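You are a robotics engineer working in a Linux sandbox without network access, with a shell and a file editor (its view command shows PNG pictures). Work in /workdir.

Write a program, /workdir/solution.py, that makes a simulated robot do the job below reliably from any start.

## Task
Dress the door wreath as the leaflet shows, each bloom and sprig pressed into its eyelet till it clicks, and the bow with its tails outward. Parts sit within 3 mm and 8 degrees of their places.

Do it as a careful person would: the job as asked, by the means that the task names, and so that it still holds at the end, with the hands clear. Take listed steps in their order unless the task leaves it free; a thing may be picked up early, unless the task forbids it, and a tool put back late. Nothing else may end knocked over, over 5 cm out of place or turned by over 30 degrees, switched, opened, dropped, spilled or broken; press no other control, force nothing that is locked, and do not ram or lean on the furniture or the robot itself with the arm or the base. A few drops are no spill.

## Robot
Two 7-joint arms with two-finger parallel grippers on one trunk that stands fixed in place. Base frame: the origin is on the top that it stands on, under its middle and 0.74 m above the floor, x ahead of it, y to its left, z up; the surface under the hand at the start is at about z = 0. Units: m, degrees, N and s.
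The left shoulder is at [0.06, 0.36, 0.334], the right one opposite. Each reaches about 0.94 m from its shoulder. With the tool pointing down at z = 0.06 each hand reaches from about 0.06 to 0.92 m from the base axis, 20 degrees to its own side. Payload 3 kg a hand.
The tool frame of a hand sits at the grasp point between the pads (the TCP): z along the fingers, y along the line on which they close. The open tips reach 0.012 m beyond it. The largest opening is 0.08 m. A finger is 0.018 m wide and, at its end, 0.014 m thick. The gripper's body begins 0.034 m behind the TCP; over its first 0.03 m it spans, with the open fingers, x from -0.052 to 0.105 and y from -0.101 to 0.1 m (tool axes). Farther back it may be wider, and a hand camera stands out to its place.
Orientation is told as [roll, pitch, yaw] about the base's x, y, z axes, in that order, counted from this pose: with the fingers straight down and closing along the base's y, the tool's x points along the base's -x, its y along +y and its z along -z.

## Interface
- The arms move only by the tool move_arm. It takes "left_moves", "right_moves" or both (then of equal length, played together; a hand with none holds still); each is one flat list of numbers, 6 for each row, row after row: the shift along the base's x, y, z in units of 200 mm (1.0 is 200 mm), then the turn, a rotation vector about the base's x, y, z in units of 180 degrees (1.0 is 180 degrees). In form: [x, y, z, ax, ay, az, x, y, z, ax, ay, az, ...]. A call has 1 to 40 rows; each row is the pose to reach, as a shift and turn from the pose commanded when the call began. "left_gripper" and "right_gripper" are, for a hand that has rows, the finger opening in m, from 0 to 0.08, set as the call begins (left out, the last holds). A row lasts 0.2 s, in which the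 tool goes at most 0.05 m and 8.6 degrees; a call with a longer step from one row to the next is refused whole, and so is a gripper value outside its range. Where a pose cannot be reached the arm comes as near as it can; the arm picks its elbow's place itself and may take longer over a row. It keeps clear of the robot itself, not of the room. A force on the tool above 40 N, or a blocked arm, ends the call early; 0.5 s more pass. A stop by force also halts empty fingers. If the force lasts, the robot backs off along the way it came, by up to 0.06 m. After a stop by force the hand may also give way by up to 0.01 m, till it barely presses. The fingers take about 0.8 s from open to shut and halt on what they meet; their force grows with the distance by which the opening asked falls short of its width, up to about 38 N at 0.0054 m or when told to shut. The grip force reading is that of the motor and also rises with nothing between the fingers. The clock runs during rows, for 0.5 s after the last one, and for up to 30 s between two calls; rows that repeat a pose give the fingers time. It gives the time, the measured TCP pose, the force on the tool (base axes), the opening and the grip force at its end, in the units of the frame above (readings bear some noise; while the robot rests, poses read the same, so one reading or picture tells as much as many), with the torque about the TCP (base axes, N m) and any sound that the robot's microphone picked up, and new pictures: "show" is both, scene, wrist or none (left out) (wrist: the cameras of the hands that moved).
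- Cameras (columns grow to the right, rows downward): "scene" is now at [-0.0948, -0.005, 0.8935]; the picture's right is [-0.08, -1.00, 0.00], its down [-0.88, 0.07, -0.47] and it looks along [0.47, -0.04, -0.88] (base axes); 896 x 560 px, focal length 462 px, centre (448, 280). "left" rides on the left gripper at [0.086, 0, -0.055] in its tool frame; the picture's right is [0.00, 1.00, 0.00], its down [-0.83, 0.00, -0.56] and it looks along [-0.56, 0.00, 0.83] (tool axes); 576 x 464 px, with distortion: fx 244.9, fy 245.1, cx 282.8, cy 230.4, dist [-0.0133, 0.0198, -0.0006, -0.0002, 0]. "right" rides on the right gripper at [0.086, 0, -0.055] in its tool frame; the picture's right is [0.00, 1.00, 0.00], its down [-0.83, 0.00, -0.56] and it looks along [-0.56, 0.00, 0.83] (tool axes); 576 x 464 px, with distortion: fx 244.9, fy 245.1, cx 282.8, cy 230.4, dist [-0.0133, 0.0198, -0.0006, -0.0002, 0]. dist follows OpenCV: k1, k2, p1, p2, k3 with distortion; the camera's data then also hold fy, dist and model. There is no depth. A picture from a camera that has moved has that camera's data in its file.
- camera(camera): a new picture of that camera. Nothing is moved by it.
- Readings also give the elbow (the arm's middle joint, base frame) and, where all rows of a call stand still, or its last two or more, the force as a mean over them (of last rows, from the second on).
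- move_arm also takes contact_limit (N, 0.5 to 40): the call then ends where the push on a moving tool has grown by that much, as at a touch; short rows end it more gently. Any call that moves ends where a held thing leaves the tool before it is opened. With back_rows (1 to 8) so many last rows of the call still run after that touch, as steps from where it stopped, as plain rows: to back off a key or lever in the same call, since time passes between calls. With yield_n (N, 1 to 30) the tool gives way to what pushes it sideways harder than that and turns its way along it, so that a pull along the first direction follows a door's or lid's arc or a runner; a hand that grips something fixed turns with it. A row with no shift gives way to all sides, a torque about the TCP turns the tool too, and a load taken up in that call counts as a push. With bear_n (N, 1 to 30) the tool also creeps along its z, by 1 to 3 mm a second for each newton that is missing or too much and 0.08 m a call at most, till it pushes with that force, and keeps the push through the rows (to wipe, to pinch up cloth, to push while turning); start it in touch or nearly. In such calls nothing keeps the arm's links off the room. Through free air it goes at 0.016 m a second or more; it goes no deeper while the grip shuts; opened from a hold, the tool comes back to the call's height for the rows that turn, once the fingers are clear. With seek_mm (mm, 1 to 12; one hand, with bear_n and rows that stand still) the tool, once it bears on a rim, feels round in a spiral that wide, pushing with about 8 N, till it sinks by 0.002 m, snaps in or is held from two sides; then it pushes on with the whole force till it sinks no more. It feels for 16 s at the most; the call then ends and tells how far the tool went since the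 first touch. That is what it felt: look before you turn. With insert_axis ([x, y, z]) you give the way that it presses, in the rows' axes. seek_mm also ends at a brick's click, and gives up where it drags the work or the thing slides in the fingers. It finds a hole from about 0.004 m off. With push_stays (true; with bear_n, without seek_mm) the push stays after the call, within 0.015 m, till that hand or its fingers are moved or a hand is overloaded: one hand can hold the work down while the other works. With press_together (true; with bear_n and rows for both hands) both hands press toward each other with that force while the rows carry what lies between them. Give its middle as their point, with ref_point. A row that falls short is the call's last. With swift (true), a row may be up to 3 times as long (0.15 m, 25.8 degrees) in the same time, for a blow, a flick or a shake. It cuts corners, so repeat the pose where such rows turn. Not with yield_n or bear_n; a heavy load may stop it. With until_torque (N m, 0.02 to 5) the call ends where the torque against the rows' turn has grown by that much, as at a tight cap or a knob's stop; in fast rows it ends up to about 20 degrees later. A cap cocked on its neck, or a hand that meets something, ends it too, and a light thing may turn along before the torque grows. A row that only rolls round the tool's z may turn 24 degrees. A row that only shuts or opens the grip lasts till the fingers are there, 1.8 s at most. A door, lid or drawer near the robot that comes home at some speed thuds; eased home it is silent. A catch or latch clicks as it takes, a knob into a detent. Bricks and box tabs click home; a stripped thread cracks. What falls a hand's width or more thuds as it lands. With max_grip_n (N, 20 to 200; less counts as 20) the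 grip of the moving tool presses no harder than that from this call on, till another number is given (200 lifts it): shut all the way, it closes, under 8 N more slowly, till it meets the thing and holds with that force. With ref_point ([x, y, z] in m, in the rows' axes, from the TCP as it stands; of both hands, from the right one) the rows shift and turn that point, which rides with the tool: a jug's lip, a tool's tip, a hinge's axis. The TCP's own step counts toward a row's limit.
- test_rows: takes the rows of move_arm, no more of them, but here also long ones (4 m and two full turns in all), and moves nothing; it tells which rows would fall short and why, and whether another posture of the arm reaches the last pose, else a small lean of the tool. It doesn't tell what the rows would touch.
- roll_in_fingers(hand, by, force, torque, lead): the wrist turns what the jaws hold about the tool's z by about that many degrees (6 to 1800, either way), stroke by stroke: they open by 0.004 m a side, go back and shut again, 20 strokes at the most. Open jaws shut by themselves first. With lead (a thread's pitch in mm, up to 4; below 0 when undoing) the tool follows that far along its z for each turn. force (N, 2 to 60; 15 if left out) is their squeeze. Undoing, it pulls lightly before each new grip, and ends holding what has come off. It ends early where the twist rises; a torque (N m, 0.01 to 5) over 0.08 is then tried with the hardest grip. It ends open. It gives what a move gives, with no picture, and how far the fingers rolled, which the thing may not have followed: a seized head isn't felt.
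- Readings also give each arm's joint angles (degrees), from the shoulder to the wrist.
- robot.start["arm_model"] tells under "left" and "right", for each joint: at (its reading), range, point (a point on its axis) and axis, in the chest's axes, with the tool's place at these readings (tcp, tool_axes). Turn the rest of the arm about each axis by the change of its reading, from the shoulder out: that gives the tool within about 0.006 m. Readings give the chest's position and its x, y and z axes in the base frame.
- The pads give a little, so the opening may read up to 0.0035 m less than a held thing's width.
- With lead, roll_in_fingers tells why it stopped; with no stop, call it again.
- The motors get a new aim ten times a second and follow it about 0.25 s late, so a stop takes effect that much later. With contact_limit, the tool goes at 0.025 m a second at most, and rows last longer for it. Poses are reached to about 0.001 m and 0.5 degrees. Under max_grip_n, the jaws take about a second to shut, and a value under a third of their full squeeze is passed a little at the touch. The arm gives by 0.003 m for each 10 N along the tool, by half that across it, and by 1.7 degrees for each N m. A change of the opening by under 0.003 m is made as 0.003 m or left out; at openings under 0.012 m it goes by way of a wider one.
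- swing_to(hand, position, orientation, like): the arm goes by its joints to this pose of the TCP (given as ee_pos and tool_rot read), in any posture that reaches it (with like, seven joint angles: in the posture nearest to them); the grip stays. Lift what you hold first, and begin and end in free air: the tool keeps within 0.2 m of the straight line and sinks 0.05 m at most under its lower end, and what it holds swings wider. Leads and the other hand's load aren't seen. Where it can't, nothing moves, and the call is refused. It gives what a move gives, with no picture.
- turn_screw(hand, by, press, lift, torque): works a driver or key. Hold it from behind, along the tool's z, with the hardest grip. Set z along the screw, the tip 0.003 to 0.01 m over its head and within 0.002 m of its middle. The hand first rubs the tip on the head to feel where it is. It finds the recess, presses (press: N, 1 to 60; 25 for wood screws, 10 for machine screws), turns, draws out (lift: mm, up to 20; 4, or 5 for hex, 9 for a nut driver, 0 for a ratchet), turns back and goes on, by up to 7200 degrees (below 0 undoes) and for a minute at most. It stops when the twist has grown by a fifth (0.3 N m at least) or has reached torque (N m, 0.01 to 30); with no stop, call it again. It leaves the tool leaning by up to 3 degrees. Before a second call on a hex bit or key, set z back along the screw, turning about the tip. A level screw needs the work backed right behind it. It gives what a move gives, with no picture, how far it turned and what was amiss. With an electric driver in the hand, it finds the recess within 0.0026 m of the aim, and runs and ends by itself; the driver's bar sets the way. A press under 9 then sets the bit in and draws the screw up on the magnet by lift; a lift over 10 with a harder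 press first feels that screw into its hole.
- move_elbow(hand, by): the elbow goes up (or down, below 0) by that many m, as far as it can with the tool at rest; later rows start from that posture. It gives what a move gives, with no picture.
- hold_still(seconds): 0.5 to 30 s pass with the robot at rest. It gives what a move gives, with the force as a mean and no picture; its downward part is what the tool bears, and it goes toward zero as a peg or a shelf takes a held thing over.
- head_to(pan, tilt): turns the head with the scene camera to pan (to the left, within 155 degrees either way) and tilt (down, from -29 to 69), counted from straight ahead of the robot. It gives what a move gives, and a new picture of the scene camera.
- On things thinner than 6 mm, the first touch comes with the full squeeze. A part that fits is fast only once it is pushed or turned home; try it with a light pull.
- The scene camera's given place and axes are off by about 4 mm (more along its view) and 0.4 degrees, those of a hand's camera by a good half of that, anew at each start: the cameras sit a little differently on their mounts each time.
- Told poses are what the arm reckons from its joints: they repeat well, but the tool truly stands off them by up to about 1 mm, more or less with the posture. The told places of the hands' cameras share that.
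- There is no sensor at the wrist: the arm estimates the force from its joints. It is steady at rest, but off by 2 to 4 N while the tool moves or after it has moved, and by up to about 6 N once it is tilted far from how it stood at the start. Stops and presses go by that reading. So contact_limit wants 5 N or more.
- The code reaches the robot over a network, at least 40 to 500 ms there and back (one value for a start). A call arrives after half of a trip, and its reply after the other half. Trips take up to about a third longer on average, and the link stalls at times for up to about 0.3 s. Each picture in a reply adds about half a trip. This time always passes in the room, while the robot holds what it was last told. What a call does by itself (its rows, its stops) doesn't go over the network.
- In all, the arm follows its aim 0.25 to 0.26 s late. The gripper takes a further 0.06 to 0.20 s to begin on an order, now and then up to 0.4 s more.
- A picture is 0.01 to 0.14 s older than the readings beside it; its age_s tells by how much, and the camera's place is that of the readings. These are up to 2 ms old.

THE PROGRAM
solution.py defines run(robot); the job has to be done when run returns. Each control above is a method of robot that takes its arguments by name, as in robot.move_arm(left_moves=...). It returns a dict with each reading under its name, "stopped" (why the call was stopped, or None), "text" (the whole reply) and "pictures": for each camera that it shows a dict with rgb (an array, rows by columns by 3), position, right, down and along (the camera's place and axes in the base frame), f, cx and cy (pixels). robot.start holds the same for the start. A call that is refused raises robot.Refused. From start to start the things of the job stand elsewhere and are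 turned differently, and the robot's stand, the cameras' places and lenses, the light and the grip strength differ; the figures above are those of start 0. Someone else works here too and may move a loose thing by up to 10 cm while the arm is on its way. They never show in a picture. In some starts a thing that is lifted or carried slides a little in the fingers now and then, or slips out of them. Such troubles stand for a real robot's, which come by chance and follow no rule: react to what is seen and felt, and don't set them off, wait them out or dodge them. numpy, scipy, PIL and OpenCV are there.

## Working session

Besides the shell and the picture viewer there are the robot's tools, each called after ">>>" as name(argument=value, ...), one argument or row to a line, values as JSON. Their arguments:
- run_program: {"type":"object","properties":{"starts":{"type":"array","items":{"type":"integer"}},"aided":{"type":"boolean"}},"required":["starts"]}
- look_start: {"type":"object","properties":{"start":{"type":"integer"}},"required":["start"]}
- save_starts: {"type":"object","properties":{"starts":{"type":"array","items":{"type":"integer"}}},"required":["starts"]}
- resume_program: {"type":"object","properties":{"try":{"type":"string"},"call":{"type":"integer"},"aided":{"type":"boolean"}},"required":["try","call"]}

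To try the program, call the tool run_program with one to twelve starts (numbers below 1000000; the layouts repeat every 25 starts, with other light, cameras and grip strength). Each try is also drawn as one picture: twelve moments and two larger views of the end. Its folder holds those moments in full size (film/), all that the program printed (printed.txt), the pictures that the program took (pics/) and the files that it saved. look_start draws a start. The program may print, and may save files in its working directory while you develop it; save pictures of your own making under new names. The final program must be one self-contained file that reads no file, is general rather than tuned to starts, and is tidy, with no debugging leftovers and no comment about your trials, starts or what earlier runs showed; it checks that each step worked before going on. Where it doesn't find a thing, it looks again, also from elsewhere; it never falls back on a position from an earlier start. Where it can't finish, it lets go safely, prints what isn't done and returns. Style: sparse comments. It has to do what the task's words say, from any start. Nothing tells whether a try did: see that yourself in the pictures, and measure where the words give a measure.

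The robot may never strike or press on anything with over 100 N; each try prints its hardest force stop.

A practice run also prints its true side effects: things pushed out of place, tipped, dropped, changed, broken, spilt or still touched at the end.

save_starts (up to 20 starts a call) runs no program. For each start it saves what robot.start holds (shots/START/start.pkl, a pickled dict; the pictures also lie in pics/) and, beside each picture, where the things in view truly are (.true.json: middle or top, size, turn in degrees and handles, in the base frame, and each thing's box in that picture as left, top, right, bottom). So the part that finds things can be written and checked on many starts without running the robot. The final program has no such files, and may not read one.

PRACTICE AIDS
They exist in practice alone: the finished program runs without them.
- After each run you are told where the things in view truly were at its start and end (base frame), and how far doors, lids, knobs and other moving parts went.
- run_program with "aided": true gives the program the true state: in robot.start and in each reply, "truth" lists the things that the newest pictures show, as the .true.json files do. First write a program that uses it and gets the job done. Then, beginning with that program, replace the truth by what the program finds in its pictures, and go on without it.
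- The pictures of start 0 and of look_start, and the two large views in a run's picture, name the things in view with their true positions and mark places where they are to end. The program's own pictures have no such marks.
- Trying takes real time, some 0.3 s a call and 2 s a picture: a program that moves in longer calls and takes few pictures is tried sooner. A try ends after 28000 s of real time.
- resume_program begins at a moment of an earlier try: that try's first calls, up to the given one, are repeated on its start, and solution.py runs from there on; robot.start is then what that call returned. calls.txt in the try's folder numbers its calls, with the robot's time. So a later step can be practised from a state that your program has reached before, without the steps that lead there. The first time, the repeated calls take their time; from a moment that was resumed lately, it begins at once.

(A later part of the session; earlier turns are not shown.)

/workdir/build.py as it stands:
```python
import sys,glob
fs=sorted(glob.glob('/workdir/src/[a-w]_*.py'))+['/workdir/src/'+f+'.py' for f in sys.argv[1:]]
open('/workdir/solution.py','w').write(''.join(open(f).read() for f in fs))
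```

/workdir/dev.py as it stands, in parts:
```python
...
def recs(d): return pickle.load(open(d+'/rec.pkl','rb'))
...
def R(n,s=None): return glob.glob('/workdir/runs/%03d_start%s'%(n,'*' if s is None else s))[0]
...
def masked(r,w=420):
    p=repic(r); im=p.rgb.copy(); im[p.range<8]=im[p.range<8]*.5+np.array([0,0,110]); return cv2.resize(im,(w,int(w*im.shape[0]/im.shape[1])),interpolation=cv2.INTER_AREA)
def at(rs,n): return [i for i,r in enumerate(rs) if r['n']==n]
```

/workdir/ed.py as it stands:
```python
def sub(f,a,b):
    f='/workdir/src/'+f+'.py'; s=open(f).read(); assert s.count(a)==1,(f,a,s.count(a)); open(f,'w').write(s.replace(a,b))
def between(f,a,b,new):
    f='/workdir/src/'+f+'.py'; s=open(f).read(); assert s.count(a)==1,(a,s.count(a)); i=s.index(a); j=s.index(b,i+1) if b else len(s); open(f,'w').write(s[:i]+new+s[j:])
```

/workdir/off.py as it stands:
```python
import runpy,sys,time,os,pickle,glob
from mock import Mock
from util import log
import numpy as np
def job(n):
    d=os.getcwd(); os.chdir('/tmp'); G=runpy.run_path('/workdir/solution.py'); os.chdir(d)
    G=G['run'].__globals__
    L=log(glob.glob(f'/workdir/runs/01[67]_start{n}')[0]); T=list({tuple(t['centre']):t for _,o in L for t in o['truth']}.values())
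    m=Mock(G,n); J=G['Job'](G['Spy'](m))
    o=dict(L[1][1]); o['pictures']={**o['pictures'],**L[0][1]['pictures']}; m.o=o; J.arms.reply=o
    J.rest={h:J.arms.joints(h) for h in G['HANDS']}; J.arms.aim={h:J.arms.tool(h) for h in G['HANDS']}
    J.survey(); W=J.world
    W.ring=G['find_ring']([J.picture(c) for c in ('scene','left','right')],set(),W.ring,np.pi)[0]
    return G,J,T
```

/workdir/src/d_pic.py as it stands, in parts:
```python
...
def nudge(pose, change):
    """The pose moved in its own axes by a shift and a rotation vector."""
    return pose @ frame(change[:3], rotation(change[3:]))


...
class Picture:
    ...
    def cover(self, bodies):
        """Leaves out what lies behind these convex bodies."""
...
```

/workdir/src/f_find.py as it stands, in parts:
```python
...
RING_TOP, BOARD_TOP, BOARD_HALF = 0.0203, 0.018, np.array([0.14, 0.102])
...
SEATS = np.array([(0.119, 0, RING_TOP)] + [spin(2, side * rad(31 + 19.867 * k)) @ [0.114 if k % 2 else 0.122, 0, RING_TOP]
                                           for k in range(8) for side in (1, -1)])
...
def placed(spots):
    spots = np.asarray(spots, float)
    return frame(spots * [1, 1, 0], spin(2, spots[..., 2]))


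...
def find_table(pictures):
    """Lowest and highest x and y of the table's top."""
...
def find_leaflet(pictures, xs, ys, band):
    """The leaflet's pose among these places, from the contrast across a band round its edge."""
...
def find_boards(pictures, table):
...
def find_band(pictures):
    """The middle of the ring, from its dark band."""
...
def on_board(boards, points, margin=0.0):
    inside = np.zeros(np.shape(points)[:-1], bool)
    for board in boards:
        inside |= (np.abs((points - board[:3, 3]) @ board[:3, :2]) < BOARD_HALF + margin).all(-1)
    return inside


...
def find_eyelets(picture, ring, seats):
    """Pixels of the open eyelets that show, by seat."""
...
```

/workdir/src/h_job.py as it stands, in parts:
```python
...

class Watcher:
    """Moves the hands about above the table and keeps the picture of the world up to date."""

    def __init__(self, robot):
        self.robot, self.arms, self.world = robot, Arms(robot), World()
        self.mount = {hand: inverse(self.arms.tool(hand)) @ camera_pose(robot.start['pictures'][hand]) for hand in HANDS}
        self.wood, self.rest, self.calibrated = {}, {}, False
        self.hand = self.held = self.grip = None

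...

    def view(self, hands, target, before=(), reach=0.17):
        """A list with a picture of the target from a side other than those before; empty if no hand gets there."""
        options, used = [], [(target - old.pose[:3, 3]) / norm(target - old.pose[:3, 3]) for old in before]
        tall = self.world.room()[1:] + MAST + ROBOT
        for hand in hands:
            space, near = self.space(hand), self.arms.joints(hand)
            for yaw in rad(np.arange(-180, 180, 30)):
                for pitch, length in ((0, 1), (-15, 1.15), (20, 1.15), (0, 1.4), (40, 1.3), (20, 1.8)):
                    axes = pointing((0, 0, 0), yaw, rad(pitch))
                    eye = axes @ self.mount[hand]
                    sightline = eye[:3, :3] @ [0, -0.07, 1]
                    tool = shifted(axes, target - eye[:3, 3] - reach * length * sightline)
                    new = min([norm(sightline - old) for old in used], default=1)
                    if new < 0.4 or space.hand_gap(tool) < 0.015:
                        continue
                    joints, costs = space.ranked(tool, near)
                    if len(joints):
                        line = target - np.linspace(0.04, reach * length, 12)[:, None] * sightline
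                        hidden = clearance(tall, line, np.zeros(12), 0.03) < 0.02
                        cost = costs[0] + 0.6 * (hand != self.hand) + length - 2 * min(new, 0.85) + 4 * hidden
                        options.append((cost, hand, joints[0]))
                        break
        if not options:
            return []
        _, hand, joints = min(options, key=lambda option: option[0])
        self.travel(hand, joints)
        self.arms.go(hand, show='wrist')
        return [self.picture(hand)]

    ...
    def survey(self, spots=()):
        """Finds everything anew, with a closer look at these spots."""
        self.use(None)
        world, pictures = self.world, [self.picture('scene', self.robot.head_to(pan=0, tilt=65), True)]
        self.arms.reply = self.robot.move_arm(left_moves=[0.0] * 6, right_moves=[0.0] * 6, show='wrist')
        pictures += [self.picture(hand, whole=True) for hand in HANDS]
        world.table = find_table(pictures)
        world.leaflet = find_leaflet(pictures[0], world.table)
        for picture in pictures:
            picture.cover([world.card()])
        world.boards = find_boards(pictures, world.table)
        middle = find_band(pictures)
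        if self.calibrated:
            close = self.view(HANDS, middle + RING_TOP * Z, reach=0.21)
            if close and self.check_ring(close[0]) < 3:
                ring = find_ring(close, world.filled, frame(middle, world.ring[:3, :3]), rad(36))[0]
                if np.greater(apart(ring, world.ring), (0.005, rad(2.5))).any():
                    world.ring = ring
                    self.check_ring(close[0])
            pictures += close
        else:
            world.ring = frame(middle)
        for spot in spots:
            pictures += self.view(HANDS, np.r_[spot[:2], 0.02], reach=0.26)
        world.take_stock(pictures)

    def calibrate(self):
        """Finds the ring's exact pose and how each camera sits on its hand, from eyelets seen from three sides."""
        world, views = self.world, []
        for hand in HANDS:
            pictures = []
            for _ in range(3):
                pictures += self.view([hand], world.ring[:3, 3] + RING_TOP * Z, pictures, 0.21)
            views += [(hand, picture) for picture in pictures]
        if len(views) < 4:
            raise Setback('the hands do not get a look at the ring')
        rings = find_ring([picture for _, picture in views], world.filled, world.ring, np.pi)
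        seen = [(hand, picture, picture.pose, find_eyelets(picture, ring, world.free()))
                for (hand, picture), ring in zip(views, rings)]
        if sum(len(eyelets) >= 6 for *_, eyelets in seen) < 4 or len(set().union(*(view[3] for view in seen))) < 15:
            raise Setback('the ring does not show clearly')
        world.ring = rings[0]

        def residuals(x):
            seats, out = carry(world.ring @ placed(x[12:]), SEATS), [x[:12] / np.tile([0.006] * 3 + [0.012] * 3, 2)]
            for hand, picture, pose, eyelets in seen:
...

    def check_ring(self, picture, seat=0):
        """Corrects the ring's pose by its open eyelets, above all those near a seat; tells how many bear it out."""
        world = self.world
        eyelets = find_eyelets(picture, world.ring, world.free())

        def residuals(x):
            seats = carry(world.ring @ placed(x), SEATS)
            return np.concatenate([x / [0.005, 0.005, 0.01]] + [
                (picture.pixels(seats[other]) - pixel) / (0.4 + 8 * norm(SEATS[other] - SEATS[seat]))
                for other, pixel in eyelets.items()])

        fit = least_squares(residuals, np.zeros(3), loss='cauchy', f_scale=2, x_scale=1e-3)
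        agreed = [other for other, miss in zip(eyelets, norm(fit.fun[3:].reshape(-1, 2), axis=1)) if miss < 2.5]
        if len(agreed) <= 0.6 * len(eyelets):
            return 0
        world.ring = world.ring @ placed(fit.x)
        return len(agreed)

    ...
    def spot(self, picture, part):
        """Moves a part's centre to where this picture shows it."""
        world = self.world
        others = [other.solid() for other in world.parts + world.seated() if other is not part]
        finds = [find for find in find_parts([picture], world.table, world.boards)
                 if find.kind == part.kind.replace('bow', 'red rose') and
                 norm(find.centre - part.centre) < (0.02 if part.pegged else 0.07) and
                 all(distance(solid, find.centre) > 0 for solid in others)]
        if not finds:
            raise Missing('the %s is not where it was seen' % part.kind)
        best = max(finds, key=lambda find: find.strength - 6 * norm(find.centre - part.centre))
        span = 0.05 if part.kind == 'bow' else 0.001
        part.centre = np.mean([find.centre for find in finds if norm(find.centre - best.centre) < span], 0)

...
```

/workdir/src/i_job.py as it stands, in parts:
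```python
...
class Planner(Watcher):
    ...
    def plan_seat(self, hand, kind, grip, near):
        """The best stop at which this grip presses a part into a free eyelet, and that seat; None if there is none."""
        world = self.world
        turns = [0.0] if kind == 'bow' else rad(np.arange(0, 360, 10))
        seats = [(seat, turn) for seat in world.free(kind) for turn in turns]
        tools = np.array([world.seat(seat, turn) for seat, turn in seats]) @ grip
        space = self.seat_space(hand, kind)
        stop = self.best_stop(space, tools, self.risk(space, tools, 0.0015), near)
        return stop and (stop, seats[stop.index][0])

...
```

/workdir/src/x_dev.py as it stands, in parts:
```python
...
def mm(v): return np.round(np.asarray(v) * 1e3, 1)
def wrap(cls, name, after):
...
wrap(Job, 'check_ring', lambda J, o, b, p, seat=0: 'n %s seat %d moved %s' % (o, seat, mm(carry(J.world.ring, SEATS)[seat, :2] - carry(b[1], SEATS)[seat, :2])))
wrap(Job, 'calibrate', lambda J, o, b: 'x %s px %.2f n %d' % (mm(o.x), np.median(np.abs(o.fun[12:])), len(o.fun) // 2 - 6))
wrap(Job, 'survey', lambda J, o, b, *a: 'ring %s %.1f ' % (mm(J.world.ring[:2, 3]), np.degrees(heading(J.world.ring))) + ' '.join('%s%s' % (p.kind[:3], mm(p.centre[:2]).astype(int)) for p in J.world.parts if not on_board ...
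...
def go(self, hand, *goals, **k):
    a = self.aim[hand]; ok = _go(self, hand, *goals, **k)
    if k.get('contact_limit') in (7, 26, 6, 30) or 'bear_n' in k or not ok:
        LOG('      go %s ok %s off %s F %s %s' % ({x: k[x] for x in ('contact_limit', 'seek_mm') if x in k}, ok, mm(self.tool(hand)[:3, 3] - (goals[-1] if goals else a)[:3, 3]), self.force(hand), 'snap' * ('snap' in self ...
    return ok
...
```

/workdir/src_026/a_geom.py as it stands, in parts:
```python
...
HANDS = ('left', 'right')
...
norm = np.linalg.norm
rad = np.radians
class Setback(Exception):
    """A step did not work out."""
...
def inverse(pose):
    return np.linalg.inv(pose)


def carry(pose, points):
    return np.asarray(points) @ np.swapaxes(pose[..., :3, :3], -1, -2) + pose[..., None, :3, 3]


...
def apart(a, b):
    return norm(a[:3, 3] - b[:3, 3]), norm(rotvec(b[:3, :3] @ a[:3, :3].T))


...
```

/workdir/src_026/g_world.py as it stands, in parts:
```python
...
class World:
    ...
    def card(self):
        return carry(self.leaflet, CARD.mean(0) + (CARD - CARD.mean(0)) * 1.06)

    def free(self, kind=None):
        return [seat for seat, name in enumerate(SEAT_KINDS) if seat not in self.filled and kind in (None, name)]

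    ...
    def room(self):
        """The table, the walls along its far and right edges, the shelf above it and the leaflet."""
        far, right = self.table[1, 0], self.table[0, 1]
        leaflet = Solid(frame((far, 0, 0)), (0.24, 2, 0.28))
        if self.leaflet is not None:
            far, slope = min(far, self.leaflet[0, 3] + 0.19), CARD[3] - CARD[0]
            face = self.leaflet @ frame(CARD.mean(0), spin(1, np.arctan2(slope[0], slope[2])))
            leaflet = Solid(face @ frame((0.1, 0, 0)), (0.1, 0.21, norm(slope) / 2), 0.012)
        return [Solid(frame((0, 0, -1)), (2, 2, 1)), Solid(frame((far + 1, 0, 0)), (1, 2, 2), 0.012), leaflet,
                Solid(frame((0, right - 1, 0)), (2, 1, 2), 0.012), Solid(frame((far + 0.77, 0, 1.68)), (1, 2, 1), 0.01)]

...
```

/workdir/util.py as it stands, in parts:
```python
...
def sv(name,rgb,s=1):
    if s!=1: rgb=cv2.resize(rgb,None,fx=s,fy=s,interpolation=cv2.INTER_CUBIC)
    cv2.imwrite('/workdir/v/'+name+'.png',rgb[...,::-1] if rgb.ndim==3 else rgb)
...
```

```bash
cd /workdir && cat > e1.py <<'E'
from ed import *
f='h_job'
sub(f,'''        self.wood, self.rest, self.calibrated = {}, {}, False''','''        self.wood, self.rest, self.overview, self.calibrated = {}, {}, [], False''')
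sub(f,'''    def view(self, hands, target, before=(), reach=0.17):''','''    def view(self, hands, target, before=(), reach=0.17, whole=False):''')
sub(f,'''        self.arms.go(hand, show='wrist')
        return [self.picture(hand)]''','''        self.arms.go(hand, show='wrist')
        return [self.picture(hand, whole=whole)]''')
between(f,'''        pictures += [self.picture(hand, whole=True) for hand in HANDS]''','''        middle = find_band(pictures)''','''        self.overview = [(hand, self.picture(hand, whole=True)) for hand in HANDS]
        pictures += [picture for _, picture in self.overview]
        (_, right), (far, left) = world.table = find_table(pictures)
        leaflet = find_leaflet(pictures[:1], np.arange(far - 0.34, far - 0.08, 0.007), np.arange(right, left, 0.007), 0.045)
        world.leaflet = steady([world.leaflet] * self.calibrated, leaflet)
        for picture in pictures:
            picture.cover([world.card()])
        world.boards = [steady(world.boards, board) for board in find_boards(pictures, world.table)]
''')
sub(f,'''class Watcher:''','''def steady(known, pose):
    """The known pose that this one is another sighting of, else this one."""
    return next((old for old in known if apart(old, pose)[0] < 0.04), pose)


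class Watcher:''')
sub(f,'''world.ring[:3, 3] + RING_TOP * Z, pictures, 0.21)''','''world.ring[:3, 3] + RING_TOP * Z, pictures, 0.21, True)''')
between(f,'''        seen = [(hand, picture, picture.pose, find_eyelets''','''    def check_ring''','''        seen = [find_eyelets(picture, ring, world.free()) for (_, picture), ring in zip(views, rings)]
        if sum(len(eyelets) >= 6 for eyelets in seen) < 4 or len(set().union(*seen)) < 15:
            raise Setback('the ring does not show clearly')

        def residuals(x):
            seats, out = carry(rings[0] @ placed(x[12:]), SEATS), [x[:12] / np.tile([0.006] * 3 + [0.012] * 3, 2)]
            for (hand, picture), eyelets in zip(views, seen):
                pixels = picture.pixels(carry(picture.pose @ inverse(nudge(picture.pose, x[6 * HANDS.index(hand):][:6])), seats))
                out += [pixels[seat] - pixel for seat, pixel in eyelets.items()]
            return np.concatenate(out)

        fit = least_squares(residuals, np.zeros(15), loss='soft_l1', f_scale=0.7, x_scale=1e-3)
        if np.median(np.abs(fit.fun[12:])) > 0.6:
            raise Setback('the views of the ring do not agree')
        changes = dict(zip(HANDS, fit.x[:12].reshape(2, 6)))
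        self.mount = {hand: nudge(self.mount[hand], changes[hand]) for hand in HANDS}
        world.ring, self.calibrated = rings[0] @ placed(fit.x[12:]), True
        for hand, picture in views + self.overview:
            picture.pose = nudge(picture.pose, changes[hand])
        self.refine([picture for _, picture in views])
        return fit

    def refine(self, close):
        """Places the leaflet and the boards more exactly, from pictures of the hands' calibrated cameras."""
        world = self.world
        world.leaflet = find_leaflet(close, *(world.leaflet[:2, 3, None] + np.arange(-0.027, 0.028, 0.003)), 0.015)
        for picture in close:
            picture.cover([world.card()])
        boards = find_boards(close + [picture for _, picture in self.overview], world.table)
        world.boards = [steady(boards, board) for board in world.boards]

''')
sub('g_world','(0.1, 0.21, norm(slope) / 2), 0.012)','(0.1, 0.215, norm(slope) / 2), 0.005)')
sub('i_job','rad(np.arange(0, 360, 10))\n        seats','rad(np.arange(0, 360, 5))\n        seats')
sub('x_dev',"wrap(Job, 'calibrate', lambda J, o, b: 'x %s px %.2f n %d' % (","wrap(Job, 'calibrate', lambda J, o, b: 'leaflet %s ring %s x %s px %.2f n %d' % (mm(J.world.leaflet[:2, 3]), mm(J.world.ring[:2, 3]), ")
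E
python e1.py; X="REFUSED" ./K 27 32 150 215 | cut -c1-150 | grep -v check_ring;  X="REFUSED" ./K 27 32 385 420 | cut -c1-150 | grep -v check_ring; cat > t.py <<'E'
from dev import *
rs=recs(R(27,32))
ims=[]
for n in (165,198,397):
    i=at(rs,n)[-1]; print(n,i,[(t['name'],np.round(t['centre'],3).tolist(),t['tilt']) for t in rs[i]['truth'] if t['centre'][0]<.2 or t['tilt']>10])
    ims+=[np.vstack([masked(rs[i-1],460),masked(rs[i],460)])]
sv('a',np.hstack(ims))
E
python t.py
```

```text
#152 feel tilt 1 /0 err [-0.4 0.9 -0.5] turn 0.7 fit 0.92 w 33.8 pic 47
#155 feel tilt 0 /1 err [1.2 0.6 -0.3] turn 0.3 fit 0.93 w 33.8 pic 48
#156 feel tilt 0 /1 err [0.8 0.6 -0.3] turn 0.2 fit 0.93 w 33.8 pic 49
 go {7} ok True off [0.2 0.1 0.8] F [-1.9 -0.6 4.8] 
#158 enter True seat 15 depth 3.7 cost 1.5 slant 10
 go {26} ok True off [0.1 0. 6.4] F [-5.8 -2.1 18.5] snap
#163 press seat 15 red rose ==========
#163 plan_grip right lean -10 slant 10 cost 1.8
#165 fit_next: Setback the red rose is not where it was seen
#175 survey ring [352.3 -183.5] -177.3 pom[174 -476] pom[152 72] n=11
#175 plan_grip left lean -10 slant 10 cost 1.7
#177 measure red rose tilt 0 /0 err [0.4 -0.7 -0.5] at [408 181 31] fits [0.94] pic 57
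#179 measure red rose tilt 0 /0 err [0.6 -0.6 -0.6] at [408 181 30] fits [0.94 0.93] pic 58
#184 feel tilt 0 /0 err [0.9 -0.1 -0.5] turn 0.2 fit 0.91 w 35.0 pic 59
#187 feel tilt 0 /0 err [0.2 0.7 -0.9] turn 0.1 fit 0.94 w 35.0 pic 60
#188 feel tilt 0 /0 err [0.2 0. -0. ] turn 0.3 fit 0.90 w 35.0 pic 61
 go {7} ok True off [-0. 0.1 1. ] F [1.1 0.7 5.1] 
#190 enter True seat 4 depth 3.5 cost 1.7 slant 10
 go {26} ok True off [0.3 -0.1 6.6] F [-2. 3.1 18.9] snap
#195 press seat 4 red rose ==========
#195 plan_grip left lean -10 slant 10 cost 1.8
#198 fit_next: Setback the red rose is not where it was seen
#210 survey ring [352. -183.7] -177.3 pom[174 -476] pom[152 72] n=10
#214 measure red rose tilt 0 at [400 -378 30] fits [0.94 0.96] pic 70
#214 plan_grip left lean -10 slant 10 cost 1.6
#385 feel tilt 1 /0 err [0.1 -0.1 -0.8] turn 0.9 fit 0.93 w 34.2 pic 121
#386 feel tilt 1 /1 err [0.2 0. -0.8] turn 0.8 fit 0.91 w 34.2 pic 122
 go {7} ok True off [-0.1 0.3 1.1] F [-4. -0.1 3. ] 
#388 enter True seat 12 depth 3.4 cost 1.6 slant 10
 go {26} ok True off [0.6 -0.8 6.2] F [-5.4 3.5 13.2] snap
#393 press seat 12 pink rose ==========
#393 plan_grip right lean -10 slant 10 cost 2.0
#397 fit_next: Setback the pink rose is not where it was seen
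#407 survey ring [353. -187.7] -176.8 n=2
#415 measure pink rose tilt 0 /0 err [0.6 -0.2 -0.5] at [257 -522 31] fits [0.95 0.93] pic 131
#415 plan_grip right lean -10 slant 10 cost 2.3
#418 measure pink rose tilt 0 /0 err [0.5 -0.2 -0.5] at [257 -522 31] fits [0.95 0.93 0.94] pic 132
#420 measure pink rose tilt 0 /0 err [0.4 -0.2 -0.6] at [257 -522 30] fits [0.95 0.92 0.95 0.93] pic 133
165 51 [('pompom flower', [0.148, 0.075, 0.019], 0), ('pompom flower', [0.168, -0.471, 0.019], 0)]
198 63 [('pompom flower', [0.148, 0.075, 0.019], 0), ('pompom flower', [0.168, -0.471, 0.019], 0)]
397 124 []
```

View /workdir/v/a.png

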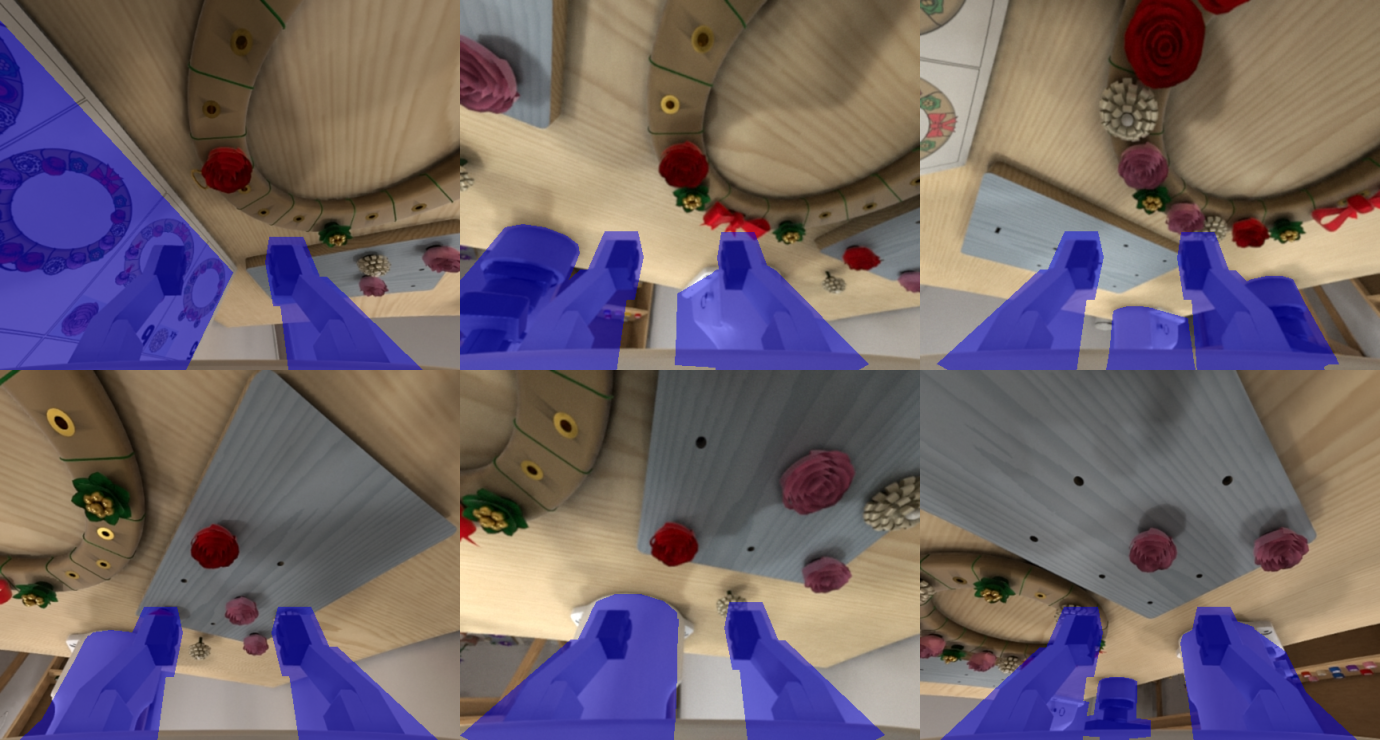

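```bash
cd /workdir && cat > e1.py <<'E'
from ed import *
f='h_job'
sub(f,'(0.02 if part.pegged else 0.07)','(0.035 if part.pegged else 0.07)')
sub(f,'''        world.boards = [steady(boards, board) for board in world.boards]
''','''        for i, old in enumerate(world.boards):
            world.boards[i] = steady(boards, old)
            for part in world.parts:
                if on_board([old], part.centre):
                    part.centre = part.centre + (world.boards[i] - old)[:3, 3]
''')
E
python e1.py && python build.py x_dev && python m.py 20 18 2>&1 | tail
```

```text
20 spri [0.32 0.56] t151: l lean 130 sl 21 c 29.7 down [0.32 0.6 ] tilt 70 2.3s
20 red  [0.14 0.45] t0: l lean 60 sl 60 c 9.4 down [0.2  0.58] tilt 0 1.4s
18 spri [ 0.41 -0.37] t53: ROUGH l lean 62 sl 10 c 2.7 down [0.32 0.02] tilt 48 3.1s
18 red  [0.18 0.32] t0: ROUGH r lean -27 sl 28 c 7.0 down [0.16 0.16] tilt 0 3.7s
```

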